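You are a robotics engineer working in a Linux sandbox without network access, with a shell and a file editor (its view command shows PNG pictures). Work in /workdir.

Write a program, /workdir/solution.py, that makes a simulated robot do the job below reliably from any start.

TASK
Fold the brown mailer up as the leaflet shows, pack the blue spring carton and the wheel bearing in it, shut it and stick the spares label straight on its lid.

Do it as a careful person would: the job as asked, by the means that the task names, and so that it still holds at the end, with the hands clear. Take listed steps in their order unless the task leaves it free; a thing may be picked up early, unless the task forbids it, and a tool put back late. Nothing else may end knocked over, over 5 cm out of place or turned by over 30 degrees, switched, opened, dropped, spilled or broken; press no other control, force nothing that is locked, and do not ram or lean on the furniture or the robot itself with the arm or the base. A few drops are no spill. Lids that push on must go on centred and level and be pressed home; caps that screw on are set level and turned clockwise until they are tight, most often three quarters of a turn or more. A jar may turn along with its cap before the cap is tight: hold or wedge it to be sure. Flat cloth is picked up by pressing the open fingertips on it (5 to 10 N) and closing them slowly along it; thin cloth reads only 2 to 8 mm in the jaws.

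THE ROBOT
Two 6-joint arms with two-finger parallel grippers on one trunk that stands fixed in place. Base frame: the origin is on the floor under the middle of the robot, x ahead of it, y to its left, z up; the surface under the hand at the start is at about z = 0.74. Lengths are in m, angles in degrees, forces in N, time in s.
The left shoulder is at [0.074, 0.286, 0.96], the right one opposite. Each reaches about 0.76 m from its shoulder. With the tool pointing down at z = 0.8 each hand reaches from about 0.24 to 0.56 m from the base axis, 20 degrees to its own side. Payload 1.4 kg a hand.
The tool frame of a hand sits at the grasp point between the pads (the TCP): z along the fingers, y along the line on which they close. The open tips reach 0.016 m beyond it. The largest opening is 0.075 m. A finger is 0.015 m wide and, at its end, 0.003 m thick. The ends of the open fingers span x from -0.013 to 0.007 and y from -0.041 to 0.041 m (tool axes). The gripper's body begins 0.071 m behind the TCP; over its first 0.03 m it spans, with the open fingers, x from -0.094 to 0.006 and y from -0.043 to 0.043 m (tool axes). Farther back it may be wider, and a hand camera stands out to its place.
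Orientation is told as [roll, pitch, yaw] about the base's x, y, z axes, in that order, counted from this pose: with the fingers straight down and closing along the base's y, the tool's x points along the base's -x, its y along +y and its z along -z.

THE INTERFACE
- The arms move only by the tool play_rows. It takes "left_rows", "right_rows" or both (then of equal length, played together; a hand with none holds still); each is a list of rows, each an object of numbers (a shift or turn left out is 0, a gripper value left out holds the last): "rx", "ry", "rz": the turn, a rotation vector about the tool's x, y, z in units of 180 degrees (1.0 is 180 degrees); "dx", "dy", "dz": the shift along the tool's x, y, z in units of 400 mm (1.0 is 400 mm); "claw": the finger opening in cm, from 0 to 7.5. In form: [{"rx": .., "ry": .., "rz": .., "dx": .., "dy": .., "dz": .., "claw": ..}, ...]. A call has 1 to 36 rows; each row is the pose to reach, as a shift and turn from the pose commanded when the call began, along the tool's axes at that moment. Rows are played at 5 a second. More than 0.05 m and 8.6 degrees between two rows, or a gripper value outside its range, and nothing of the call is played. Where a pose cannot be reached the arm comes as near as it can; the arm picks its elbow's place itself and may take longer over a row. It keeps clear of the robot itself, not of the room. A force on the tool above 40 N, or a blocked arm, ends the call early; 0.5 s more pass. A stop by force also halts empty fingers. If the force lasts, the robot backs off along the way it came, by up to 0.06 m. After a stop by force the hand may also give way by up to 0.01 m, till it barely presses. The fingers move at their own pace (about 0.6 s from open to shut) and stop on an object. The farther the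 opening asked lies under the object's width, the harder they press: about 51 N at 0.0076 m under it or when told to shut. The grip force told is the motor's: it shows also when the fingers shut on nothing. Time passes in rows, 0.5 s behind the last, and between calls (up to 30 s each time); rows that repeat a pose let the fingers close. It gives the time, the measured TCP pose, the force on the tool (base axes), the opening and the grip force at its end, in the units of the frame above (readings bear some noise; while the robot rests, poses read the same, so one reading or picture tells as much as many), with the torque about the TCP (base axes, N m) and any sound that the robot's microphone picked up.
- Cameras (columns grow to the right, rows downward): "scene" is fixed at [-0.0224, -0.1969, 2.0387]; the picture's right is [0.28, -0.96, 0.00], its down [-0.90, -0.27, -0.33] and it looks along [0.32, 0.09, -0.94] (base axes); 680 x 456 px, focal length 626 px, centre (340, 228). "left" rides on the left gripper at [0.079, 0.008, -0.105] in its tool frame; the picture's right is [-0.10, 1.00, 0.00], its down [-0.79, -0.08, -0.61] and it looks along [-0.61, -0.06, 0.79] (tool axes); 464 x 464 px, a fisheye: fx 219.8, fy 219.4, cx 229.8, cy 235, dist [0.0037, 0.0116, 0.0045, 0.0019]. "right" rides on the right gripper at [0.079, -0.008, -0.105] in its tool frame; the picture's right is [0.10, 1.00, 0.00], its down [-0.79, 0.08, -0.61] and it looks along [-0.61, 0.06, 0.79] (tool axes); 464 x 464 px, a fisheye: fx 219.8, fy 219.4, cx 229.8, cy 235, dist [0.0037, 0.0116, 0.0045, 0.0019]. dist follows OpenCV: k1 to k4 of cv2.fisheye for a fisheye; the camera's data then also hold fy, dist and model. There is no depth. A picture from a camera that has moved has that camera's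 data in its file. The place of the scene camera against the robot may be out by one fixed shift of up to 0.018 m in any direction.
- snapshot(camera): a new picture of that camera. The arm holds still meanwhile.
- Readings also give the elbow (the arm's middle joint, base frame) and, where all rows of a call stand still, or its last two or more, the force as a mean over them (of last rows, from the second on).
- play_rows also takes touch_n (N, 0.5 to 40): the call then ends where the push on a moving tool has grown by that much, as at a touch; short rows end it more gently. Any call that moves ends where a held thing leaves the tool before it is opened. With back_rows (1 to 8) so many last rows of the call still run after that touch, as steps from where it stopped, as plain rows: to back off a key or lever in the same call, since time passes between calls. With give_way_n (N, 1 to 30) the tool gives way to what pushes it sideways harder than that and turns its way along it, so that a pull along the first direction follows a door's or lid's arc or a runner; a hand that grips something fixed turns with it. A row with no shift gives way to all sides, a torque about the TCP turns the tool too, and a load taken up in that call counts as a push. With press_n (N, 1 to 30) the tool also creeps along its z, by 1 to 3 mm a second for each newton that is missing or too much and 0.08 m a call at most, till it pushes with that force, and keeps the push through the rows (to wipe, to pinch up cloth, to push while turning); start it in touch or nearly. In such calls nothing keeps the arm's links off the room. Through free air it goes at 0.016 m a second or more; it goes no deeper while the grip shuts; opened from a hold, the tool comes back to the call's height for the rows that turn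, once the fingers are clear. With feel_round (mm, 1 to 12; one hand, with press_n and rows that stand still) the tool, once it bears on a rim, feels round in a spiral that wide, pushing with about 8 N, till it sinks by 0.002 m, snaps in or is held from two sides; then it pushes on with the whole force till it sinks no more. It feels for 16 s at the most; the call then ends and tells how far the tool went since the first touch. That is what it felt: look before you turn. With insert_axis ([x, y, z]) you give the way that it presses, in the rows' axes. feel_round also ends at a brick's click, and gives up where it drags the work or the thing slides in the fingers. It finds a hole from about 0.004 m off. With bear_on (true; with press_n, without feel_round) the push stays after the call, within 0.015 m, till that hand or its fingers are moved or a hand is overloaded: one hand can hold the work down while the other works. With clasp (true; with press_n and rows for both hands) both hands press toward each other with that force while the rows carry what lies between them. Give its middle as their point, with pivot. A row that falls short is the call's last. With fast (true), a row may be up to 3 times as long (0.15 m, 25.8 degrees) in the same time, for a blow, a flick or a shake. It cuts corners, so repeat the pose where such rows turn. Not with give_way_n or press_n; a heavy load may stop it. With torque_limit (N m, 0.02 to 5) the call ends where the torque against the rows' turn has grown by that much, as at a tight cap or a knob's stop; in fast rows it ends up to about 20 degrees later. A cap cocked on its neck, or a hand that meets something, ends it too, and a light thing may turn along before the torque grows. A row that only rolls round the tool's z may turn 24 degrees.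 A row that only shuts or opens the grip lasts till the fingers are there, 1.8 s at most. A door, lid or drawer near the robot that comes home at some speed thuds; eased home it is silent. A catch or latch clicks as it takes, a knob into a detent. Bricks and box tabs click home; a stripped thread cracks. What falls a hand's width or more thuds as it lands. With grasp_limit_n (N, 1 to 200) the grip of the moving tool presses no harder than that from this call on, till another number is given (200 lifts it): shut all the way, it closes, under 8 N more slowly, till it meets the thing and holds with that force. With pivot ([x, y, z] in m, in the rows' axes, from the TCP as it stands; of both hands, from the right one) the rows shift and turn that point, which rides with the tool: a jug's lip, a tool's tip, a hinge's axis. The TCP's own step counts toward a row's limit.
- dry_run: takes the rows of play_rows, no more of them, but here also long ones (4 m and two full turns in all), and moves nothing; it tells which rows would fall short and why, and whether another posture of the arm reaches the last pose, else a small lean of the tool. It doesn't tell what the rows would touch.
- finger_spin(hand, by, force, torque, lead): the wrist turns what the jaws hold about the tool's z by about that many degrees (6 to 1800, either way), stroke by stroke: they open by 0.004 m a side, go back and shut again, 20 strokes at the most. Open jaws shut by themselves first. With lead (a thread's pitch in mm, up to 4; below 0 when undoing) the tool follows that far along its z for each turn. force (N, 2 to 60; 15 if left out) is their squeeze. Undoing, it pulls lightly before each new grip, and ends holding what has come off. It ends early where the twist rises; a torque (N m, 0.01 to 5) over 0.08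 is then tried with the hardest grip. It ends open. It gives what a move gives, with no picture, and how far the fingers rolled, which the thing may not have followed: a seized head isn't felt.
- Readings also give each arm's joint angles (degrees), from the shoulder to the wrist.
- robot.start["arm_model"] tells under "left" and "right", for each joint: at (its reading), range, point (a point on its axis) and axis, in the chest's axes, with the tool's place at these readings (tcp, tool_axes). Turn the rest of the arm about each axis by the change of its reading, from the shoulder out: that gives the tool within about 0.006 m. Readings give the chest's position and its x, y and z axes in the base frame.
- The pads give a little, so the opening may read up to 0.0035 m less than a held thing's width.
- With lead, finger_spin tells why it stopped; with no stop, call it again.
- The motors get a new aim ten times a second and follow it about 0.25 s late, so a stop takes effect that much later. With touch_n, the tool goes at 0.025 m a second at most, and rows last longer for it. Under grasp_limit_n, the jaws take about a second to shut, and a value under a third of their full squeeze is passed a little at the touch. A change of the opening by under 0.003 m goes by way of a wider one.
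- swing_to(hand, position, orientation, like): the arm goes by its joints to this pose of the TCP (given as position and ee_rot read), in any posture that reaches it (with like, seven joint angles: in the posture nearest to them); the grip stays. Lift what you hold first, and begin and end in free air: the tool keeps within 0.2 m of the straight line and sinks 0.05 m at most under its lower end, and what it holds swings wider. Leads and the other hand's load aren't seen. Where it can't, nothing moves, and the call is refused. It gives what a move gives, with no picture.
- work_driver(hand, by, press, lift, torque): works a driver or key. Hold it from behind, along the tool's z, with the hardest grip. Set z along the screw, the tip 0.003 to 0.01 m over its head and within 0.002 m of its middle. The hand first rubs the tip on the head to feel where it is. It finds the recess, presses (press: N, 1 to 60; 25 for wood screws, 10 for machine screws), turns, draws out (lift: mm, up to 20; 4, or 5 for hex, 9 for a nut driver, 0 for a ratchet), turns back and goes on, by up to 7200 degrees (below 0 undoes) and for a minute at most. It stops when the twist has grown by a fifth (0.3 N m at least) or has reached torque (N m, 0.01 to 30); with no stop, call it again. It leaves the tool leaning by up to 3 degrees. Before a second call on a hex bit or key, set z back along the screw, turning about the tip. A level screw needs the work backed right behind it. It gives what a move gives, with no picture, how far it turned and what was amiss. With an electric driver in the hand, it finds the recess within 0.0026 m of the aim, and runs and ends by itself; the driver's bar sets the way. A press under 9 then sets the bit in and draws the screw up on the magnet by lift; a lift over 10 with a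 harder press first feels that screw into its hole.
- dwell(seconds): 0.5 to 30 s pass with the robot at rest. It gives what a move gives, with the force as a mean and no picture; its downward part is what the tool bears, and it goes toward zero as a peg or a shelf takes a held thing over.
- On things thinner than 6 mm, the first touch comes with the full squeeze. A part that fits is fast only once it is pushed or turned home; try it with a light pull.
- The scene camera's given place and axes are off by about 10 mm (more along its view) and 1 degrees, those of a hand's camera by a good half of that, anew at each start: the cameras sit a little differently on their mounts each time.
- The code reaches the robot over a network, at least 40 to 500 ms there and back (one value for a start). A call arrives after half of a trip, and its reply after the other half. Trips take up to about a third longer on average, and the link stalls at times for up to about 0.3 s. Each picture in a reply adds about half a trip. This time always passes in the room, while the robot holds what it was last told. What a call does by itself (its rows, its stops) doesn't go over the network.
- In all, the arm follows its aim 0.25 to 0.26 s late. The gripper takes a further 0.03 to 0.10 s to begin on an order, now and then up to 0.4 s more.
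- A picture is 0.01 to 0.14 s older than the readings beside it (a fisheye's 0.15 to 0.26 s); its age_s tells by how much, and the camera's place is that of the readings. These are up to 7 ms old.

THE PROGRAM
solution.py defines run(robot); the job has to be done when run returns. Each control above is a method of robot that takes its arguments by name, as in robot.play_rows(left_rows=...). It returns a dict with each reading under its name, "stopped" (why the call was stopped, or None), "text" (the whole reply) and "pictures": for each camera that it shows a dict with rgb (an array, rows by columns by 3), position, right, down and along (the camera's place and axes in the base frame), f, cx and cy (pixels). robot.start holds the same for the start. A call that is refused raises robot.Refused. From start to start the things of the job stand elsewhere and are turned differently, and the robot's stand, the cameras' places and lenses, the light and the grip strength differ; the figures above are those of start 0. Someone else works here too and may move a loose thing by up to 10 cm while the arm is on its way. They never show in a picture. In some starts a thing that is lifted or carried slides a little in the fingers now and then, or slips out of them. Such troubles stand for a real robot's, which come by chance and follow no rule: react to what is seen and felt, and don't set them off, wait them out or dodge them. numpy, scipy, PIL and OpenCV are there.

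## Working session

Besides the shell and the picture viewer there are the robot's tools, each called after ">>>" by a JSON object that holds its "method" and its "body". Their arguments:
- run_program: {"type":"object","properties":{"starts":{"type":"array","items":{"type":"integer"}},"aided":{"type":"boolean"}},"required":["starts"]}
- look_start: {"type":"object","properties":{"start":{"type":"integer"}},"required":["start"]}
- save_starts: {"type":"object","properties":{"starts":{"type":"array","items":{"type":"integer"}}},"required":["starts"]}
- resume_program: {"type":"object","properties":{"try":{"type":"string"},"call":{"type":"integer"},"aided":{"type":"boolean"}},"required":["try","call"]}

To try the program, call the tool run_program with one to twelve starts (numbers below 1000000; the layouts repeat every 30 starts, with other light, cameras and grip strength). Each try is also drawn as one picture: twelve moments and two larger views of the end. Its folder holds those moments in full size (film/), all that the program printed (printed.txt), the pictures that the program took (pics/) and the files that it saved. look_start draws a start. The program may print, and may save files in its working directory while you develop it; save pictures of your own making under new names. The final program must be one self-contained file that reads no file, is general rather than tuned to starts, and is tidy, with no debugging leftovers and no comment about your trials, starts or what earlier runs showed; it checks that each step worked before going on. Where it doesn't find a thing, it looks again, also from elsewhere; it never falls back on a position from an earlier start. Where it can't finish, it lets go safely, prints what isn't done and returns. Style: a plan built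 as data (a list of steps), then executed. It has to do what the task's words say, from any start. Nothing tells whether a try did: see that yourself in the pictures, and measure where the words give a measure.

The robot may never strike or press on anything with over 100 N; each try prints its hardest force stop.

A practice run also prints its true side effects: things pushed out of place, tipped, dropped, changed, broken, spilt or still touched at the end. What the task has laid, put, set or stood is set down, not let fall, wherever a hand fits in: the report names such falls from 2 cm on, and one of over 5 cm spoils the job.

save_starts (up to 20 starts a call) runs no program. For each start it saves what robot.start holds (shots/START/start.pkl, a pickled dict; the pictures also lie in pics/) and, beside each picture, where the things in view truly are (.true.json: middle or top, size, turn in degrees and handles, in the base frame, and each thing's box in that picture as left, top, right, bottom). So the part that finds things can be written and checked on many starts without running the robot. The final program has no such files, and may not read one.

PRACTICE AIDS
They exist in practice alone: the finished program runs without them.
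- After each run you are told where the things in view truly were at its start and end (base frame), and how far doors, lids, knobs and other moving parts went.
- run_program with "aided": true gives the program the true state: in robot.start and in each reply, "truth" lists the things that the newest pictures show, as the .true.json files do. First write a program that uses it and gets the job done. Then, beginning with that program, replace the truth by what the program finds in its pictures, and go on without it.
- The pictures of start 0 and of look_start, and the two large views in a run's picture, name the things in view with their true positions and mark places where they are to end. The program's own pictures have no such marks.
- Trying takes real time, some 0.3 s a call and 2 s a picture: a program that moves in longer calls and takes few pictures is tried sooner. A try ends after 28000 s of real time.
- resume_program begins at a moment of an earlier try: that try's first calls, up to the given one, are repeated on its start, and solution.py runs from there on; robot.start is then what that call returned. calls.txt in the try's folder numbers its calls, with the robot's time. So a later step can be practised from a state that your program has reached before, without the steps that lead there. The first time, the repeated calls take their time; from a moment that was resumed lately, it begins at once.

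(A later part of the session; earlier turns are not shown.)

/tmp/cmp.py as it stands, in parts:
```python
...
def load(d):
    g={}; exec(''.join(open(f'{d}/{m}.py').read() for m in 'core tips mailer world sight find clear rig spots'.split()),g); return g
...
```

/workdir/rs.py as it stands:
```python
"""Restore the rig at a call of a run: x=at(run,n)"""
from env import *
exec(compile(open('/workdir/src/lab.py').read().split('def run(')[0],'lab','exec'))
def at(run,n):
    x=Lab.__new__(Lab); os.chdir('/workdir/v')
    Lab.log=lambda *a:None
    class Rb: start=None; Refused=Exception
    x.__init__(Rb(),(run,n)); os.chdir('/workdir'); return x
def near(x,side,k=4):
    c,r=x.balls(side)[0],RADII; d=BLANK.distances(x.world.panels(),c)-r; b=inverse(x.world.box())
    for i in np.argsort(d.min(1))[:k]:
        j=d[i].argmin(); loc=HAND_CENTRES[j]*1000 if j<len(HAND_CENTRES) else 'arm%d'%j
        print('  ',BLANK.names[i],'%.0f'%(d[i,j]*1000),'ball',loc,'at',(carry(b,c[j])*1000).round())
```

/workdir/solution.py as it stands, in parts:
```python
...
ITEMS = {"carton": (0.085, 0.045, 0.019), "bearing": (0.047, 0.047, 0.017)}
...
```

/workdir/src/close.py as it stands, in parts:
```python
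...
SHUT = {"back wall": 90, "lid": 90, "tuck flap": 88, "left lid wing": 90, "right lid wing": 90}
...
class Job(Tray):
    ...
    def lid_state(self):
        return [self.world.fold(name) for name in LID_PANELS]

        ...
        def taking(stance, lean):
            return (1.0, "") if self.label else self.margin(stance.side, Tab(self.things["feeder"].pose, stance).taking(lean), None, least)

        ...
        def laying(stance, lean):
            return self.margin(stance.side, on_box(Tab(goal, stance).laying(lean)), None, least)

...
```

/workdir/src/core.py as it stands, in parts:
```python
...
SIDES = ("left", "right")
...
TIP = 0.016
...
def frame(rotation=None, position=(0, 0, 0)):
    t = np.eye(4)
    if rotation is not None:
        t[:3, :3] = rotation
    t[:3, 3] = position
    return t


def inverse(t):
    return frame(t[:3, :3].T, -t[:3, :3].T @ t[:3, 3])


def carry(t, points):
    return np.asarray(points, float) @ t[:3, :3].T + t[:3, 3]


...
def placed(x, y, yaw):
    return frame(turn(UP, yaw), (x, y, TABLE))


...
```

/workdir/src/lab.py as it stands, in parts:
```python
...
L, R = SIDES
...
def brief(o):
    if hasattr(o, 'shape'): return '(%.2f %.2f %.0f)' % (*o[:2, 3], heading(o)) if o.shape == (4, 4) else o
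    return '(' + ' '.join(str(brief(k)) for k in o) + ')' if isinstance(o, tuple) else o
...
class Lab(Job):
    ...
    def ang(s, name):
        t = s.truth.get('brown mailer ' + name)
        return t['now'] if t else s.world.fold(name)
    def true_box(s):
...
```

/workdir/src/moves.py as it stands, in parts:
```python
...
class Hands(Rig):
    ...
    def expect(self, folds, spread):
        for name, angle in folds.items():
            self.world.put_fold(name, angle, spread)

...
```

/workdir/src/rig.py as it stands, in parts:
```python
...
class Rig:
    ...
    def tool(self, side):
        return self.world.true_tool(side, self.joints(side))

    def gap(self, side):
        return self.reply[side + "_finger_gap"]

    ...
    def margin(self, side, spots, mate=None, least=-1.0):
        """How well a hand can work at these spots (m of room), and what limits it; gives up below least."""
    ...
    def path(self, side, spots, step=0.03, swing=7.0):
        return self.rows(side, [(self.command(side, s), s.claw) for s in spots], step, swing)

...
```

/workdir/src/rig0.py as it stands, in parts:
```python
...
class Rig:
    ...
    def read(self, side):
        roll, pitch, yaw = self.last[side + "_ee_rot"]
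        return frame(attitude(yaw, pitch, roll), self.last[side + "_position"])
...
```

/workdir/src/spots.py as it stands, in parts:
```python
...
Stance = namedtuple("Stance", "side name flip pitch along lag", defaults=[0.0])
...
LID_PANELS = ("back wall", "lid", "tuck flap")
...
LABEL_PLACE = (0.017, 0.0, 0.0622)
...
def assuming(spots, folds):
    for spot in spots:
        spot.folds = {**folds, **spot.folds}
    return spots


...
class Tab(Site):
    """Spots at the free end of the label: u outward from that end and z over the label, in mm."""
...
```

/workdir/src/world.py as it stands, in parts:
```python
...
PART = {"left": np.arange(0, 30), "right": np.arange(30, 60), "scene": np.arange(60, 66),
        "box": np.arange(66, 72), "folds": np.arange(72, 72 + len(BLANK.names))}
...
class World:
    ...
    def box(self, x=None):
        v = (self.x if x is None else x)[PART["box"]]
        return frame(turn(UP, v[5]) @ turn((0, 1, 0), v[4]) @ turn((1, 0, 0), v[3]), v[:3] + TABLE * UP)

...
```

```bash
cd /workdir && cat > v/t53.py <<'EOF'
"""estimated and true tip depths during the first shut: python v/t53.py run..."""
import sys,re; sys.path.insert(0,'/workdir')
from rs import *
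for run in sys.argv[1:]:
    notes=open('/workdir/runs/%s/notes.txt'%run).read().splitlines()
    firsts=[int(l.split()[0]) for l in notes if l.endswith('shut the lid') and '##' in l and 'Trouble' not in l]
    if not firsts: continue
    a=firsts[0]
    L={d['n']:d for d in load(run) if d['what']!='start'}
    calls=[int(l.split()[0]) for l in notes if l.split()[1] in('guide','trace') and ' R[' in l and a<int(l.split()[0])<a+28]
    out=[]
    for n in calls[:9]:
        x=at(run,n); w=x.world; d=L[n]; x.truth={t['name']:t for t in d['truth']}
        def depth(st,box):
            T=inverse(box)@x.tool(R); g=x.gap(R); up,along,over=np.exp(1j*np.radians(np.cumsum(st))); c=1.5j+59.2*up+109.3*along
            p=1000*carry(T,(.004,g/2,TIP)); F=(complex(p[1]-56.5,p[2])-c)/over; return F.real,-F.imag-1.5
        st=[x.ang(k) for k in LID_PANELS]; tb=np.array(x.true_box())
        if n==calls[0]: off=w.x[PART['box']][[0,1,5]]-tb
        out.append('%d[%s] t%.0f/%.0f e%.0f/%.0f'%(n,' '.join('%.0f'%v for v in st),*depth(st,placed(*(tb+off))),*depth(x.lid_state(),w.box())))
    print(run,' | '.join(out))
EOF
python v/t53.py $(ls runs | grep '^056')
```

```text
056_start10 371[89 1 48] t21/4 e24/1 | 372[89 10 52] t20/3 e34/-19 | 373[91 14 65] t19/2 e39/-37 | 374[91 27 76] t19/0 e31/1 | 383[91 41 77] t24/-1 e36/2 | 385[91 52 85] t24/-2 e43/2 | 387[91 49 102] t24/-4 e19/-8 | 388[91 51 111] t25/-4 e39/2 | 390[91 54 115] t26/-3 e30/-3
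056_start13 428[86 2 51] t22/6 e24/3 | 429[86 11 59] t26/5 e36/-22 | 430[88 14 76] t25/3 e36/-42 | 431[91 23 86] t24/2 e28/1 | 440[91 34 93] t31/1 e32/1 | 442[91 41 110] t34/-1 e32/1 | 444[91 40 114] t34/-2 e33/-2 | 445[91 42 116] t34/-2 e34/1 | 447[91 48 116] t35/-2 e45/3
056_start15 391[86 2 51] t24/8 e26/7 | 392[86 10 59] t27/3 e40/-18 | 393[88 14 77] t27/2 e42/-38 | 394[90 23 85] t26/1 e28/1 | 403[91 33 92] t33/-1 e30/1 | 405[91 44 99] t31/-1 e34/1 | 407[91 45 111] t31/-2 e31/-7 | 408[91 49 116] t30/-3 e39/2 | 410[91 51 116] t33/-2 e35/3
056_start17 395[87 1 50] t19/4 e22/1 | 396[87 11 57] t23/2 e38/-22 | 397[89 14 71] t23/1 e42/-39 | 398[91 24 81] t23/0 e29/1 | 407[91 35 86] t30/-1 e34/1 | 409[91 46 95] t28/-3 e38/2 | 411[91 46 107] t28/-4 e26/-8 | 412[91 48 112] t29/-4 e38/2 | 414[91 53 115] t29/-3 e38/-0
056_start19 383[86 1 51] t22/5 e24/2 | 384[86 11 57] t26/3 e40/-22 | 385[88 14 74] t28/2 e42/-42 | 386[91 22 83] t27/0 e29/1 | 395[91 32 88] t32/-1 e29/1 | 397[91 47 93] t28/-2 e39/2 | 399[91 47 108] t28/-4 e27/-11 | 400[91 49 111] t28/-4 e37/2 | 402[91 54 112] t28/-3 e38/-1
056_start20 408[88 0 49] t23/4 e24/2 | 409[88 10 55] t23/2 e35/-19 | 410[89 14 71] t24/2 e38/-37 | 411[91 24 82] t23/1 e28/1 | 420[91 36 85] t31/-0 e33/1 | 422[91 47 96] t27/-1 e36/2 | 424[91 47 106] t28/-2 e28/-7 | 425[91 50 112] t28/-2 e39/2 | 427[91 54 113] t28/-2 e36/2
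056_start22 420[86 1 51] t21/2 e21/-1 | 421[86 8 56] t30/-1 e35/-25 | 422[87 13 72] t30/-0 e35/-43 | 423[89 22 86] t30/2 e25/1 | 432[89 35 90] t38/3 e30/1 | 434[89 50 92] t32/3 e38/2 | 436[89 49 107] t32/2 e27/-8 | 437[89 51 110] t30/2 e38/2 | 439[89 55 111] t32/3 e37/2
056_start23 366[87 0 50] t24/6 e25/4 | 367[87 10 55] t26/3 e38/-19 | 368[88 14 70] t25/2 e40/-36 | 369[91 24 83] t24/2 e28/1 | 378[91 35 88] t31/0 e34/1 | 380[91 48 98] t27/-1 e40/2 | 382[91 47 110] t28/-2 e25/-6 | 383[91 49 114] t27/-2 e39/2 | 385[91 52 116] t28/-3 e34/0
056_start24 454[88 -0 50] t21/4 e22/2 | 455[88 12 54] t19/2 e34/-24 | 456[91 14 63] t18/2 e39/-41 | 457[91 29 73] t17/1 e32/1 | 466[91 46 72] t15/0 e38/2 | 468[91 58 72] t14/-0 e45/2
056_start25 375[86 2 52] t19/5 e21/3 | 376[86 11 61] t25/3 e39/-21 | 377[88 14 77] t27/1 e43/-41 | 378[91 22 88] t26/1 e27/1 | 387[91 32 93] t33/-1 e28/1 | 389[91 45 98] t30/-1 e36/2 | 391[91 46 109] t29/-3 e30/-9 | 392[91 49 114] t29/-3 e39/2 | 394[91 53 114] t31/-3 e38/0
```

```bash
cd /workdir && for d in runs/056_start* runs/052_start*; do echo "== $d: $(grep -B1 LOST $d/notes.txt | grep -v '^--' | awk '{ if ($2=="look" && /LOST/) printf "%s[%s %s %s %s<%s] ", $1,$3,$4,$5,$6,prev; prev=$2}')"; done | cut -c1-700; cat src/sight.py
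```

```text
== runs/056_start10: 23[l 0 0.00 0<take] 35[l 0 0.00 0<take] 281[l 0 0.00 0<chose] 299[l 0 0.00 0<chose] 417[r 0 0.00 0<chose] 
== runs/056_start11: 31[l 0 0.00 0<take] 43[l 0 0.00 0<take] 194[s 7 0.05 1<hold_do] 197[r 5 0.02 2<hold_do] 198[s 7 0.06 0<look] 224[r 4 0.02 0<roll_si] 230[r 1 0.01 0<press_w] 233[r 5 0.03 1<hold_do] 234[s 6 0.10 3<look] 257[r 3 0.02 2<roll_si] 263[r 4 0.02 0<press_w] 266[r 1 0.01 0<hold_do] 267[s 7 0.14 5<look] 290[r 4 0.03 2<roll_si] 296[r 4 0.02 0<press_w] 299[r 8 0.04 3<hold_do] 300[s 7 0.13 4<look] 323[r 4 0.02 2<roll_si] 335[s 39 0.22 3<back_of] 356[s 39 0.22 3<##] 377[s 37 0.21 3<##] 398[s 44 0.23 4<##] 
== runs/056_start13: 23[l 0 0.00 0<take] 35[l 0 0.00 0<take] 48[r 58 0.45 10<push_bl] 341[l 0 0.00 0<chose] 359[l 0 0.00 0<chose] 
== runs/056_start15: 23[l 0 0.00 0<take] 35[l 0 0.00 0<take] 304[l 0 0.00 0<chose] 322[l 0 0.00 0<chose] 434[r 0 0.00 0<chose] 
== runs/056_start17: 23[l 0 0.00 0<take] 35[l 0 0.00 0<take] 308[l 0 0.00 0<chose] 326[l 0 0.00 0<chose] 
== runs/056_start19: 23[l 0 0.00 0<take] 35[l 0 0.00 0<take] 288[l 0 0.00 0<chose] 293[l 0 0.00 0<chose] 311[l 0 0.00 0<chose] 
== runs/056_start20: 38[l 0 0.00 0<take] 325[l 0 0.00 0<chose] 451[r 34 0.53 0<chose] 
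== runs/056_start22: 23[l 0 0.00 0<take] 35[l 0 0.00 0<take] 325[l 0 0.00 0<chose] 333[l 0 0.00 0<chose] 351[l 0 0.00 0<chose] 463[r 5 0.26 0<chose] 468[r 16 0.53 0<chose] 
== runs/056_start23: 23[l 0 0.00 0<take] 35[l 0 0.00 0<take] 279[l 0 0.00 0<chose] 297[l 0 0.00 0<chose] 
== runs/056_start24: 23[l 0 0.00 0<take] 382[l 0 0.00 0<chose] 469[r 43 0.65 9<trace] 477[r 62 0.65 0<look] 491[r 26 0.51 8<trace] 512[r 25 0.52 8<trace] 535[r 20 0.26 8<trace] 
== runs/056_start25: 23[l 0 0.00 0<take] 35[l 0 0.00 0<take] 290[l 0 0.00 0<chose] 308[l 0 0.00 0<chose] 
== runs/056_start9: 23[l 0 0.00 0<take] 35[l 0 0.00 0<take] 
== runs/052_start14: 23[l 0 0.00 0<take] 35[l 0 0.00 0<take] 314[l 0 0.00 0<chose] 332[l 0 0.00 0<chose] 428[r 43 0.57 1<press_l] 464[r 41 0.52 5<press_l] 504[r 41 0.55 6<press_l] 540[r 39 0.53 6<press_l] 577[r 35 0.49 7<press_l] 613[r 42 0.61 8<press_l] 647[r 12 0.31 6<trace] 659[r 46 0.51 0<look] 686[r 32 0.46 1<trace] 690[r 9 0.23 5<trace] 696[r 50 0.67 46<press_l] 701[r 0 0.00 0<chose] 710[r 53 0.58 1<chose] 
== runs/052_start2: 23[l 0 0.00 0<take] 35[l 0 0.00 0<take] 325[l 0 0.00 0<chose] 343[l 0 0.00 0<chose] 417[r 38 0.51 5<trace] 426[r 18 0.25 4<trace] 429[r 8 0.11 6<trace] 432[r 6 0.10 5<trace] 442[r 30 0.29 2<press_l] 445[s 74 0.63 1<look] 446[s 76 0.64 1<##] 467[s 0 0.00 0<##] 488[s 29 0.24 13<##] 509[s 29 0.24 13<##] 530[s 0 0.00 0<##] 551[s 0 0.00 0<##] 
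== runs/052_start3: 18[l 0 0.00 0<chose] 23[l 0 0.00 0<take] 35[l 0 0.00 0<take] 411[l 0 0.00 0<chose] 429[l 0 0.00 0<chose] 
== runs/052_start4: 18[l 10 0.53 0<chose] 23[l 0 0.00 0<take] 35[l 0 0.00 0<take] 54[l 2 0.03 0<push_bl] 
== runs/052_start6: 18[l 0 0.00 0<chose] 23[l 0 0.00 0<take] 35[l 0 0.00 0<take] 383[l 0 0.00 0<chose] 401[l 0 0.00 0<chose] 
== runs/052_start8: 23[l 0 0.00 0<take] 35[l 0 0.00 0<take] 325[l 0 0.00 0<chose] 330[l 0 0.00 0<chose] 348[l 0 0.00 0<chose] 355[l 40 0.38 10<pack] 465[r 61 0.64 7<look] 606[r 33 0.62 19<trace] 612[r 49 0.52 19<press_l] 672[r 18 0.20 11<trace] 675[r 15 0.17 13<trace] 678[r 29 0.34 15<trace] 


# ------------------------------------------------- following the mailer's edges

CHROMA = 3.0


class Shot(View):
    """A picture, with what the edge search needs of it."""

    def __init__(self, data, camera, world):
        super().__init__(data)
        self.camera, self.given = camera, self.pose
        if camera in SIDES:
            self.joints = world.chains[camera].solve(self.given @ inverse(world.mounts[camera]))
        self.smooth = cv2.GaussianBlur(self.rgb.astype("f4"), (0, 0), 0.7)
        self.light, self.blue = self.smooth.mean(-1), self.smooth[..., 2].copy()
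        self.hidden = np.zeros(self.light.shape, "f4")
        self.white = self.redness = self.paleness = self.card = None

    def balance(self, white):
        """Take this colour for the table's. Card is redder than that even in shadow, and paleness rises at its edge."""
        red, green, _ = np.moveaxis((self.smooth + 4) / (white + 4), -1, 0).astype("f4")
        self.white, self.redness = white, np.log(red / green)
        self.paleness = self.blue + CHROMA * float(white.mean()) * (green - red)
        self.card = self.evidence("card")

    def table_colour(self):
        """The colour of the bare table, if the picture shows much of it."""
        x, y = np.meshgrid(np.arange(0.34, 0.62, 0.01), np.arange(-0.5, 0.5, 0.01))
        pixels = self.project(np.stack([x, y, 0 * x + TABLE], -1))
        colours = sample(self.smooth, pixels)[self.inside(pixels) & (sample(self.hidden, pixels) == 0)]
        if len(colours) > 500:
            low, high = np.percentile(colours[:, 2], (72, 92))
            return np.median(colours[(colours[:, 2] >= low) & (colours[:, 2] <= high)], 0)
        return np.full(3, 255.0)

    def rise(self, points, step):
        """How much paler the picture is a step beyond these points than a step before them; NaN where it can't tell."""
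        pixels = [self.project(points + way) for way in (-step, step)]
        before, beyond = (np.where(self.inside(p) & (sample(self.hidden, p) == 0), sample(self.blue, p) + 5, np.nan) for p in pixels)
        return np.log(beyond / before)

    def hide(self, centres, radii):
        """Rule out what these balls cover."""
        local = carry(inverse(self.pose), centres)
        room = np.square(local).sum(1) - np.square(radii)
        ahead = room > np.square(radii)
        height, width = self.light.shape
        rays = self.rays(np.stack(np.meshgrid(np.arange(0.5, width, 2), np.arange(0.5, height, 2)), -1))
        covered = (rays @ local[ahead].T > np.sqrt(room[ahead])).any(-1)
        self.hidden = np.maximum(self.hidden, cv2.resize(covered.astype("f4"), (width, height)))

    def evidence(self, colour):
        """For each pixel, whether it has this colour (1) or not (-1); 0 where it can't tell."""
        red, green, blue = np.moveaxis(np.log((self.smooth + 4) / (self.white + 4)), -1, 0)
        light = self.light / self.white.mean()
        lit = np.clip((light - 0.15) / 0.1, 0, 1)
        redness, warmth = red - green, red - blue
        if colour == "card":
            value = np.minimum.reduce([(redness - 0.09) / 0.03, (0.4 - redness) / 0.05, (0.62 - green + blue) / 0.1])
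        elif colour == "pale":
            value = (0.07 - redness) / 0.04
        elif colour == "dark":
            value, lit = (0.48 - light) / 0.14, 1
        else:
            value = grey_closing((-warmth - 0.3) / 0.15, 9) if colour == "blue" else (redness - 0.33) / 0.1
            lit = np.clip((light - 0.08) / 0.08, 0, 1)
        return (np.clip(value, -1, 1) * lit * (1 - self.hidden)).astype("f4")

    def inside(self, pixels, margin=6):
        height, width = self.light.shape
        ok = (pixels > margin).all(-1) & (pixels < np.array([width, height]) - margin).all(-1)
        return ok & (np.linalg.norm(pixels - self.centre, axis=-1) < 228 if self.dist is not None else True)


class Edges:
    """The edges of the mailer that a picture should show, for one guess of the state."""

    def __init__(self, world, shot, x):
        panels, camera = world.panels(x), world.camera(shot, x)
        eye, owners = camera[:3, 3], panels[BLANK.owner]
        axes = owners[:, :3, :3]
        local_eye = np.einsum("nji,nj->ni", axes, eye - owners[:, :3, 3])
        cut_seen = ((local_eye - BLANK.points) * BLANK.normals).sum(1) > 0
        level = np.where((local_eye[:, 2] > CARD / 2) != cut_seen, CARD, 0.0)
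        points = np.einsum("nij,nj->ni", axes, BLANK.points + level[:, None] * UP) + owners[:, :3, 3]
        ways = np.einsum("nij,nj->ni", axes, np.cross(UP, BLANK.normals))
        into = np.einsum("nij,nj->ni", axes, -0.002 * BLANK.normals + (CARD / 2 - level[:, None]) * UP)
        to_camera = inverse(camera)
        pixels = shot.pixels(carry(to_camera, points))
        slopes = np.stack([(shot.pixels(carry(to_camera, points + 1e-5 * e)) - pixels) / 1e-5 for e in np.eye(3)], -1)
        along = np.einsum("nij,nj->ni", slopes, ways)
        across = np.c_[along[:, 1], -along[:, 0]] / (np.linalg.norm(along, axis=1, keepdims=True) + 1e-9)
        across *= -np.sign((across * np.einsum("nij,nj->ni", slopes, into)).sum(1))[:, None]

        def behind(offset):
            return BLANK.hits(panels, eye, shot.rays(pixels + offset * across) @ camera[:3, :3].T)[0]

        own, near, far = behind(-1.2), behind(1.5), behind(5.0)
        keep = shot.inside(pixels) & (carry(to_camera, points)[:, 2] > 0) & (np.linalg.norm(along, axis=1) > 120)
        keep &= (own == BLANK.owner) & (near < 0) & (far < 0) & (sample(shot.hidden, pixels[None])[0] == 0)
        self.owner, self.pixels, self.across = BLANK.owner[keep], pixels[keep], across[keep]
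        pull = np.einsum("ni,nij->nj", across, slopes)[keep]
        self.wrench = np.c_[pull, np.cross(points[keep], pull)]

    def jacobian(self, twists):
        return np.einsum("ni,nij->nj", self.wrench, twists[self.owner])

    def search(self, shot, reach):
        """How far across each edge the picture has it (pixels), and whether it was found."""
        ticks = np.arange(-np.ceil(reach.max()) - 3, np.ceil(reach.max()) + 3.01, 0.5)
        at = self.pixels[:, None] + self.across[:, None] * ticks[:, None]
        paleness, redness, light = (sample(layer, at) for layer in (shot.paleness, shot.redness, shot.light))
        ticks, step = ticks[6:-6], paleness[:, 8:-4] - paleness[:, 4:-8]
        inner, outer, contrast = redness[:, 1:-11], redness[:, 11:-1], light[:, 12:] / (light[:, :-12] + 1)
        score = step * (inner > 0.11) * (outer < np.minimum(inner - 0.07, 0.15)) * (contrast > 0.6) * (contrast < 5)
        score *= np.abs(ticks) <= reach[:, None]
        best = np.clip((score * np.exp(-0.5 * (ticks / reach[:, None]) ** 2)).argmax(1), 1, len(ticks) - 2)
        rows = np.arange(len(best))
        before, peak, after = (step[rows, best + k] for k in (-1, 0, 1))
        found = (score[rows, best] > 10) & (peak >= np.maximum(before, after) - 1)
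        return ticks[best] + 0.5 * np.clip(0.5 * (before - after) / (before - 2 * peak + after - 1e-6), -1, 1), found


def silhouette(shot, panels):
    """The pixels that the mailer covers."""
    local = carry(inverse(shot.pose), BLANK.rim(panels))
    pixels = np.round(np.clip(shot.pixels(local), -500, 1200) * 4).astype(np.int32)
    outline = np.zeros(shot.light.shape, "f4")
    for k in range(len(BLANK.names)):
        rim = pixels[(BLANK.owner == k) & (local[:, 2] > 0)]
        if len(rim) > 2:
            cv2.fillPoly(outline, [rim], 1, shift=2)
    return outline


Fit = namedtuple("Fit", "x cov count share surprise")


def follow_edges(world, shot, x=None, limit=30.0):
    """Fit the state to a picture, beginning at x and searching so many pixels at the most.

    The fit tells how many edge points agree, their share of those that agree or disagree, and how unlikely the change is.
    """
    x = world.x.copy() if x is None else x.copy()
    twists = world.twists(shot, x)
    for _ in range(7):
        edges = Edges(world, shot, x)
        if len(edges.owner) < 8:
            return Fit(world.x, world.cov, 0, 0.0, 0.0)
        jac = edges.jacobian(twists)
        doubt = np.sqrt(np.maximum(np.einsum("ni,ni->n", jac @ world.cov, jac), 0))
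        reach = np.clip(2.5 * doubt + 2, 2.5, limit)
        offsets, found = edges.search(shot, reach)
        target, change = offsets + jac @ (x - world.x), x - world.x
        for scale in (1.0, 0.5, 0.25, 0.15, 0.15):
            weights = found / (1 + ((target - jac @ change) / np.maximum(0.7, scale * reach)) ** 2) / 1.5 ** 2
            cov = world.posterior(jac, weights)
            change = cov @ (jac.T * weights) @ target
        x, limit = world.x + change, max(3.0, min(limit, reach.max()) * 0.6)
    agree = found & (np.abs(target - jac @ change) < 1.2)
    inner, outer = sample(shot.card, edges.pixels + edges.across * [[[-2.0]], [[4.0]]])
    disagree = ~agree & ((inner < -0.5) | (outer > 0.5))
    share = agree.sum() / (agree.sum() + disagree.sum() + 1)
    return Fit(x, cov, agree.sum(), share, change @ np.linalg.solve(world.cov, change))
```

```bash
cd /workdir && awk '$1>=178 && $1<=215' runs/056_start11/notes.txt | cut -c1-150; cat src/find.py
```

```text
178 take_ha L[-37 77 199]g2/59F[1 -3 3]
179 hold_do L[-36 44 194]g2/58F[0 2 5] bw=83 l=3 tf=47 rfe=92
180 look s 132 0.99 1 dbox -9 7 0.7
181 hold_do L[-36 45 194]g2/58F[-1 2 5]
183 look r 154 0.97 3 [2 1 0] dbox -9 8 0.4
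184 sweep R[128 67 24]g0/45F[0 2 0]
185 sweep R[74 25 34]g0/44F[3 -2 1] rbe=124
186 sweep R[58 48 32]g0/45F[3 -2 1] l=5 rbe=172
187 sweep R[110 21 27]g0/45F[0 -1 1] rfe=83 rbe=98
188 sweep R[122 8 70]g0/44F[-1 1 -1]
189 look r 228 0.98 3 [-1 -1 0] dbox -8 6 0.2 rfe+6 rbe-9
189 ## t517 crease the right side
190 chose crease_side 0 40 joint 6
191 crease_ L[146 45 234]g2/58F[-2 -1 2] bw=75 l=2 tf=45 box 424 80 -109 tilt25
192 crease_ L[-33 49 218]g2/58F[0 -1 4] bw=89 tf=50 low=2 box 423 108 -113 tilt18
193 hold_do L[-33 49 215]g2/58F[2 -2 9] row=19 tilt17
194 look s 7 0.05 1 LOST dbox 3 53 23.2 tf-6 rfe+6 rbe-8
194 ## t534 roll the right wall over the ears
195 hold_do L[-32 56 215]g2/58F[2 -2 9] bw=86 tf=52 tilt18
197 look r 5 0.02 2 LOST [0 0 0] dbox 2 50 23.5 tf-7 rfe+6 rbe-8 row+10
198 look s 7 0.06 0 LOST dbox 2 50 23.3 tf-7 rfe+6 rbe-8 row+10
199 lift_si R[186 2 48]g0/45F[2 0 -2] low=-0 row=22 rwt=5 riw=4 box 422 112 -114 tilt18
200 lift_si R[150 -1 82]g0/44F[4 0 -1] row=49 box 421 116 -114 tilt17
201 lift_si R[128 -19 48]g60/0F[2 -2 -1] bw=69 l=4 tf=70 rwt=2 riw=1 box 390 164 -107 tilt15
202 hold_do L[-55 53 200]g2/58F[-3 4 7] tf=72 tilt14
203 lift_si R[120 -25 40]g60/0F[5 -4 -2] row=52 box 386 171 -108 tilt12
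204 lift_si R[109 -29 31]g60/0F[5 -3 -2] tf=73 row=56 box 383 183 -108 tilt10
205 lift_si R[101 -26 23]g60/0F[10 -5 7] row=58 box 385 191 -107 tilt9
206 roll_si R[103 -13 17]g52/0F[7 -3 1] rfe=85 row=65 rlw=-4 box 386 197 -106 tilt8
207 roll_si R[113 -10 9]g45/0F[9 -2 1] bw=68 tf=76 row=62 rlw=4 box 381 214 -104 tilt8
208 roll_si R[122 -6 5]g39/0F[10 -1 2] bw=65 tf=77 row=59 rwt=4 riw=3 box 375 231 -101 tilt8
209 pinch_s R[125 -5 8]g34/0F[5 0 0] bw=63 tilt6
210 pinch_s R[125 -5 8]g27/0F[2 2 -1] rlw=6 box 373 229 -101 tilt6
211 pinch_s R[126 -5 9]g21/0F[6 1 0] tilt6
212 pinch_s R[128 -6 11]g0/9F[4 0 -1] box 369 225 -101 tilt7
213 pinch_s R[128 -7 12]g34/0F[10 -2 0] bw=62 tf=79 tilt6
214 pinch_s R[128 -7 12]g27/0F[8 -1 0] tilt6
215 pinch_s R[127 -4 10]g21/0F[6 0 0] row=57 rlw=4 tilt6


# ------------------------------------------------------- finding things in a picture

ITEMS = {"carton": (0.085, 0.045, 0.019), "bearing": (0.047, 0.047, 0.017)}
LABEL = (0.06, 0.09, 0.0)
FEEDER, FEEDER_MIDDLE = (0.12, 0.118, 0.075), (0.0, 0.038, -0.0375)
LEAFLET_LEAN = 36.0

Looks = namedtuple("Looks", "colour parts height swing cell")
Match = namedtuple("Match", "pose score agreement")


def corners(size, middle=(0, 0, 0)):
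    return np.array(list(product((-0.5, 0.5), repeat=3))) * size + middle


def disc(radius, height):
    return np.array([(*np.multiply(radius, cos_sin(a)), height) for a in range(0, 360, 15)])


def printed(*points):
    """Points on the leaflet, given in mm to the left and up the sheet from the middle of its foot."""
    cos, sin = cos_sin(LEAFLET_LEAN)
    return np.array([(up * sin, left, up * cos) for left, up in points]) / 1000


# Each part is a convex patch with the colour (1), without it (-1) or unknown (0); around them the colour is absent.
LOOKS = {
    "carton": Looks("blue", [(corners(ITEMS["carton"]), 1)], 0.0095, 90, 0.0045),
    "bearing": Looks("red", [(disc(0.019, 0.0085), 1), (disc(0.012, 0.0085), -1)], 0.0085, 0, 0.002),
    "feeder": Looks("dark", [(corners((0.12, 0.11, 0.075), FEEDER_MIDDLE), 1), (corners(LABEL), -1)], 0.075, 180, 0.005),
    "label": Looks("pale", [(corners(LABEL), 1)], 0.0622, 30, 0.002),
    "label's far half": Looks("pale", [(corners(LABEL), 0), (corners((0.06, 0.045, 0), (0, 0.0225, 0)), 1)], 0.0622, 25, 0.002),
    "leaflet": Looks("card", [(printed((157, 40), (157, 55), (125, 78), (49, 52), (49, 37), (82, 7)), 1),
                              (printed((-44, 7), (-44, 74), (-158, 74), (-158, 7)), 1),
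                              (printed((-95, 16), (-95, 66), (-130, 66), (-130, 16)), -1)], 0.0, 15, 0.005),
}


def mailer_looks(world):
    panels = inverse(world.box()) @ world.panels()
    return Looks("card", [(carry(p, np.c_[o, 0 * o[:, 0]]), 1) for p, o in zip(panels, BLANK.outlines)], 0.0, 180, 0.009)


def match(shot, looks, pose, reach, spins, cell):
    """The best place of a thing within reach (m) of a pose, among these turns, in a picture laid flat at its height."""
    eye, middle = shot.pose[:3, 3], pose[:3, 3]

    def flattened(points):
        return (eye - middle + (points - eye) * (middle[2] - eye[2]) / np.minimum(points[:, 2:] - eye[2], -0.04))[:, :2] / cell

    poses = [pose @ frame(turn(UP, spin)) for spin in spins]
    patches = [[flattened(carry(p, points)) for points, _ in looks.parts] for p in poses]
    border = int(np.ceil(2 * looks.cell / cell))
    half = min(int(max(np.abs(patch).max() for group in patches for patch in group)) + border + 1, 220)
    far = np.ceil(np.broadcast_to(reach, 2) / cell).astype(int)
    x, y = np.meshgrid(*(np.arange(-half - n, half + n + 1) * cell for n in far))
    local = carry(inverse(shot.pose), middle + np.stack([x, y, 0 * x], -1))
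    pixels = shot.pixels(local)
    seen = sample(shot.evidence(looks.colour), pixels) * (shot.inside(pixels, 1) & (local[..., 2] > 0))
    best = Match(pose, -1.0, 0.0)
    for turned, group in zip(poses, patches):
        kernel, covered = np.zeros((2, 2 * half + 1, 2 * half + 1), "f4")
        for patch, (_, weight) in zip(group, looks.parts):
            hull = cv2.convexHull(np.round((patch + half) * 16).astype(np.int32))
            cv2.fillConvexPoly(kernel, hull, weight, shift=4)
            cv2.fillConvexPoly(covered, hull, 1, shift=4)
        kernel -= cv2.dilate(covered, cv2.getStructuringElement(cv2.MORPH_ELLIPSE, (2 * border + 1,) * 2)) - covered
        sides = [np.maximum(sign * kernel, 0) for sign in (1, -1)]
        kernel = (sides[0] / (sides[0].sum() + 1) - sides[1] / (sides[1].sum() + 1)) / 2
        scores = cv2.matchTemplate(seen, kernel, cv2.TM_CCORR)
        if scores.max() > best.score:
            rows, columns = np.nonzero(scores > scores.max() - 0.001)
            row, column = np.unravel_index(scores.argmax(), scores.shape)
            near = np.hypot(rows - row, columns - column) < 4
            shift = (np.array([columns[near].mean(), rows[near].mean()]) - far) * cell
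            known = np.abs(seen[row:row + len(kernel), column:column + len(kernel)] * kernel).sum()
            best = Match(frame(None, (*shift, 0)) @ turned, scores.max(), scores.max() / (known + 1e-6))
    return best


def locate(shot, looks, pose, reach, swing=None, rounds=3):
    """Search for a thing, from coarse to fine."""
    size = max(np.linalg.norm(points[:, :2], axis=1).max() for points, _ in looks.parts)
    swing, cell = looks.swing if swing is None else min(swing, looks.swing), looks.cell
    for _ in range(rounds):
        step = np.degrees(1.5 * cell / size)
        found = match(shot, looks, pose, reach, steps(-swing, swing, step), cell)
        pose, reach, swing, cell = found.pose, 3 * cell, min(swing, 1.2 * step), cell / 2.5
    return found
```

```bash
cd /workdir && cat v/t30.py; python v/t30.py 9 18 26; grep -n "def spare" -A8 src/core.py; grep -n "chose present_for\|chose label_way" runs/056_start*/notes.txt | cut -c1-160
```

```text
import sys; sys.path.insert(0,'/workdir'); sys.path.insert(0,'/workdir/v')
from t19 import *
def done(x):
    x.expect({'front wall':87,'back wall':87,'tuck flap':32},1)
    for k in SIDES: x.expect(dict(zip(side_panels(k),(90,81,98,90,90))),1)
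if __name__=='__main__':
  for s in map(int,sys.argv[1:]):
    x=setup(s); t0=time.time(); o=[]
    x.expect({'front wall':87,'back wall':82,'tuck flap':33},1); x.world.put_box(.4,.14,-20)
    for side in ('right','left'):
        g=x.choose([placed(*p) for p in SIDE_PLACES[side]], lambda b,l:x.side_margin(side,b,l),.0105,-.02); pass
        if side=='right':
            try: st=x.front_hold(g); pass
            except Fail: o+=['NOFRONT']
        x.expect(dict(zip(side_panels(side),(90,81,98,90,90))),1)
    done(x)
    g=x.choose([placed(*p) for p in PACKING_PLACES],x.closing_margin,.009,-.03); o+=[brief(g),x.chosen[1],show(x.chosen)]
    if g is not None: w,m=x.label_way(g,-.03); o+=[w.stance[0][0],w.stance[2:4],w[1:],show(m)]
    print(s,'%.0fs'%(time.time()-t0),brief(x.things['feeder'].pose),*o,flush=True)
9 21s (0.29 -0.42 -98) (0.42 0.03 -87) full stretch  -6 fs  l (-1, -60) (28, 52, 195)  -6 fs 
18 3s (0.42 -0.21 -93) (0.42 0.01 -91) other arm  10 oa  l (-1, -15) (54, 52, 220)  10 oa 
26 2s (0.40 -0.39 -125) (0.42 0.01 -91) other arm   9 oa  l (-1, -45) (54, 52, 220)   9 oa 
186:    def spare(self, q):
187-        """How much farther the arm would reach if its elbow were straight (m)."""
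188-        bend = self.zero[2] + self.senses[2] * (q[2] - self.at[2])
189-        return self.lengths[:2].sum() * (1 - np.cos(np.radians(bend) / 2))
190-
191-
192-# ----------------------------------------------------------------- cameras
193-
194-class View:
runs/056_start10/notes.txt:287:273 chose present_for_packing (0.42 0.03 -87) 9 full stretch
runs/056_start10/notes.txt:433:415 chose label_way ((right label 1 0 0 0.0) 54 52 -20) 9 other arm
runs/056_start10/notes.txt:443:424 chose label_way ((right label 1 0 0 0.0) 54 52 -20) 9 other arm
runs/056_start13/notes.txt:367:333 chose present_for_packing (0.42 0.03 -87) 10 joint 6
runs/056_start13/notes.txt:509:469 chose label_way ((right label -1 30 0 0.0) 54 52 -20) 11 joint 6
runs/056_start13/notes.txt:519:478 chose label_way ((right label -1 30 0 0.0) 54 52 -20) 11 joint 6
runs/056_start15/notes.txt:308:296 chose present_for_packing (0.42 0.03 -87) 11 other arm
runs/056_start15/notes.txt:449:432 chose label_way ((right label 1 15 0 0.0) 54 52 -20) 10 other arm
runs/056_start15/notes.txt:459:441 chose label_way ((right label 1 15 0 0.0) 54 52 -20) 10 other arm
runs/056_start17/notes.txt:319:300 chose present_for_packing (0.42 0.03 -87) 11 left lid wing
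runs/056_start17/notes.txt:458:436 chose label_way ((right label -1 45 0 0.0) 36 52 -20) 11 trunk
runs/056_start17/notes.txt:469:445 chose label_way ((right label -1 45 0 0.0) 54 52 -20) 14 other arm
runs/056_start19/notes.txt:297:280 chose present_for_packing (0.41 0.06 -83) 9 joint 4
runs/056_start19/notes.txt:446:421 chose label_way ((right label 1 0 0 0.0) 54 52 -20) 21 trunk
runs/056_start19/notes.txt:456:430 chose label_way ((right label 1 0 0 0.0) 54 52 -20) 21 trunk
runs/056_start20/notes.txt:333:299 chose present_for_packing (0.41 0.03 -87) 11 left lid wing
runs/056_start20/notes.txt:388:344 chose present_for_packing (0.42 0.03 -87) 8 other arm
runs/056_start20/notes.txt:490:449 chose label_way ((right label 1 -15 0 0.0) 54 52 -45) 9 full stretch
runs/056_start20/notes.txt:500:458 chose label_way ((right label 1 -15 0 0.0) 54 52 -45) 9 full stretch
runs/056_start22/notes.txt:343:320 chose present_for_packing (0.42 0.03 -87) 9 full stretch
runs/056_start22/notes.txt:497:461 chose label_way ((right label 1 0 0 0.0) 54 52 -20) 10 other arm
runs/056_start22/notes.txt:506:466 chose label_way ((right label 1 0 0 0.0) 54 52 -20) 10 other arm
runs/056_start22/notes.txt:516:475 chose label_way ((right label 1 0 0 0.0) 54 52 -20) 10 other arm
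runs/056_start23/notes.txt:289:274 chose present_for_packing (0.42 0.03 -87) 9 joint 6
runs/056_start23/notes.txt:427:407 chose label_way ((right label -1 30 0 0.0) 54 52 -20) 16 other arm
runs/056_start23/notes.txt:437:416 chose label_way ((right label -1 30 0 0.0) 54 52 -20) 16 other arm
runs/056_start24/notes.txt:387:356 chose present_for_packing (0.44 0.01 -87) 3 joint 6
runs/056_start25/notes.txt:297:282 chose present_for_packing (0.42 0.03 -87) 10 other arm
runs/056_start25/notes.txt:435:416 chose label_way ((right label -1 30 0 0.0) 54 52 -20) 9 other arm
runs/056_start25/notes.txt:445:425 chose label_way ((right label -1 30 0 0.0) 54 52 -20) 10 other arm
runs/056_start9/notes.txt:278:265 chose present_for_packing None -5 none
runs/056_start9/notes.txt:290:272 chose present_for_packing None -5 none
runs/056_start9/notes.txt:298:273 chose present_for_packing None -5 none
runs/056_start9/notes.txt:306:274 chose present_for_packing None -5 none
```

```bash
cd /workdir && ls runs/056_start9/ && tail -32 runs/056_start9/notes.txt | cut -c1-140; cat rs.py
```

```text
calls.txt
film
film.png
log.pkl
notes.txt
pics
printed.txt
solution.py
states.pkl
266 back_of L[-103 -40 120]g34/0F[0 1 -2]
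268 back_of R[88 -23 30]g9/25F[1 0 1]
269 back_of R[89 -27 27]g34/0F[0 0 1]
270 back_of R[89 -56 65]g34/0F[1 0 0] tf=28
272 look s 163 0.98 0 dbox -10 -8 -1.6
272 see carton s [-2. -5.] -0
272 see bearing s [-1. -8.]
272 see feeder s [-16. -6.] -0
272 see leaflet s (0.63 0.02 -3)
272 ## t665 bring the mailer to where it can be shut
272 chose present_for_packing None -5 none
272 ## t665 Trouble while trying to bring the mailer to where it can be shut: there is no room to shut the mailer
273 look s 163 0.98 0 dbox -10 -8 -1.6
273 see carton s [-2. -5.] 0
273 see bearing s [-1. -8.]
273 see feeder s [-16. -6.] -0
273 see leaflet s (0.63 0.02 -3)
273 ## t665 bring the mailer to where it can be shut
273 chose present_for_packing None -5 none
273 ## t665 Trouble while trying to bring the mailer to where it can be shut: there is no room to shut the mailer
274 look s 164 0.98 0 dbox -10 -8 -1.6
274 see carton s [-1. -5.] 0
274 see bearing s [-1. -8.]
274 see feeder s [-16. -7.] -0
274 see leaflet s (0.63 0.02 -3)
274 ## t665 bring the mailer to where it can be shut
274 chose present_for_packing None -5 none
274 ## t665 Trouble while trying to bring the mailer to where it can be shut: there is no room to shut the mailer
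274 ## t665 Not done: bring the mailer to where it can be shut; pack the carton; pack the bearing; see that both lie in the mailer; bring th
275 look s 162 0.98 0 dbox -10 -8 -1.6
275 end tf=26 rwt=80 riw=99
275 label true [445. -167. 13.] -11.0
"""Restore the rig at a call of a run: x=at(run,n)"""
from env import *
exec(compile(open('/workdir/src/lab.py').read().split('def run(')[0],'lab','exec'))
def at(run,n):
    x=Lab.__new__(Lab); os.chdir('/workdir/v')
    Lab.log=lambda *a:None
    class Rb: start=None; Refused=Exception
    x.__init__(Rb(),(run,n)); os.chdir('/workdir'); return x
def near(x,side,k=4):
    c,r=x.balls(side)[0],RADII; d=BLANK.distances(x.world.panels(),c)-r; b=inverse(x.world.box())
    for i in np.argsort(d.min(1))[:k]:
        j=d[i].argmin(); loc=HAND_CENTRES[j]*1000 if j<len(HAND_CENTRES) else 'arm%d'%j
        print('  ',BLANK.names[i],'%.0f'%(d[i,j]*1000),'ball',loc,'at',(carry(b,c[j])*1000).round())
```

```bash
cd /workdir && cat > v/t54.py <<'EOF'
import sys; sys.path.insert(0,'/workdir')
from rs import *
x=at('056_start9',272); F=x.things['feeder'].pose; print(brief(F))
x.expect(SHUT,1)
x.things={k:v for k,v in x.things.items() if k not in ITEMS}
def show(m): return '%4.0f %-8s'%(m[0]*1000,m[1][:3]+m[1][-4:])
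for side in SIDES:
  for flip in (1,-1):
    for p in range(-90,91,15):
        st=Stance(side,'label',flip,p,0)
        t=[x.margin(side,Tab(F,st).taking(l),None,-.03) for l in (64,54,46,36,28,20)]
        if max(t)[0]<-0.012: continue
        o=[]
        for box in (placed(.425,.03,-87),placed(.41,.01,-91),placed(.41,.055,-83),placed(.41,0.0,-105),placed(.41,0.0,-70)):
            def lay(l):
                sp=Tab(box@frame(None,LABEL_PLACE),st).laying(l)
                for s in sp: s.box=box
                return x.margin(side,assuming(sp,SHUT),None,-.03)
            o.append(max(lay(l) for l in (52,44,36)))
        print(side[0],flip,p,*map(show,t),'|',*map(show,o))
EOF
python v/t54.py
```

```text
(0.28 -0.43 -98)
l 1 60  -15 trurunk    -4 trurunk   -16 joint 6   -33 joint 6   -45 joint 6   -58 joint 6  |   -6 lef top    -6 lef top    -6 lef top    -6 lef top   -11 lefwall 
l 1 75  -23 trurunk    -4 trurunk   -17 joint 6   -35 joint 6   -50 joint 6   -65 joint 6  |  -12 lef ear   -12 lef ear   -12 lef ear   -12 lef ear   -28 joint 4 
l 1 90  -24 trurunk    -9 joint 6   -25 joint 6   -45 joint 6   -61 joint 6   -77 joint 6  |  -45 joint 6   -45 joint 6   -45 joint 6   -17 joint 4   -45 joint 6 
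l -1 -90  -41 trurunk   -35 trurunk   -19 trurunk   -16 trurunk   -11 trurunk   -12 tabable  | -333 joint 4  -334 joint 4  -322 joint 4   -28 joint 4  -322 joint 4 
l -1 -75  -45 trurunk   -37 trurunk   -21 trurunk   -17 trurunk   -12 trurunk    -1 trurunk  |   11 lefwall    11 lefwall     1 joint 4    11 lefwall     7 joint 4 
l -1 -60  -49 trurunk   -38 trurunk   -25 trurunk   -16 trurunk   -13 trurunk    -7 fuletch  |   16 joint 3    16 joint 3     4 joint 3    20 lefwall    20 lefwall 
l -1 -45  -52 trurunk   -37 trurunk   -28 trurunk   -15 trurunk   -12 trurunk    -8 trurunk  |   24 frowall    24 frowall    20 joint 3    24 frowall    24 frowall 
l -1 -30  -73 trurunk   -58 trurunk   -44 trurunk   -27 trurunk   -15 trurunk    -9 trurunk  |   28 tucflap    28 tucflap    28 tucflap    28 tucflap    28 tucflap 
r 1 30 -144 joint 4   -63 joint 3   -47 joint 3   -31 joint 3   -27 trurunk    -8 joint 3  |   18 fuletch    19 joint 4    16 fuletch   -43 joint 4    22 lef ear 
r 1 45  -31 joint 3   -27 joint 3   -22 trurunk   -19 trurunk   -10 trurunk    -2 trurunk  |  -50 joint 4   -56 joint 4   -48 joint 4   -69 joint 4     7 lef top 
r 1 60  -22 trurunk    -4 trurunk    -5 trurunk    -5 trurunk    -4 trurunk    -1 trurunk  |  -81 joint 4   -85 joint 4   -80 joint 4   -93 joint 4   -57 joint 4 
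r 1 75  -31 trurunk   -14 trurunk     0 trurunk     1 feeeder    -2 feeeder    -2 feeeder  | -109 joint 4  -110 joint 4  -109 joint 4  -114 joint 4   -97 joint 4 
r -1 -60 -136 joint 6   -87 joint 6   -59 joint 6   -35 joint 6   -22 joint 6   -11 joint 6  |  -99 joint 4  -101 joint 4   -98 joint 4  -109 joint 4  -114 joint 6 
r -1 0  -88 trurunk   -71 trurunk   -55 trurunk   -38 trurunk   -28 trurunk   -11 trurunk  |  -30 joint 6   -33 joint 6   -31 joint 6   -73 joint 6    19 joint 6 
r -1 15  -78 trurunk   -63 trurunk   -49 trurunk   -30 trurunk   -19 trurunk    -9 trurunk  |   -8 joint 6   -20 joint 6    -6 joint 6   -40 joint 6    27 tucflap 
```

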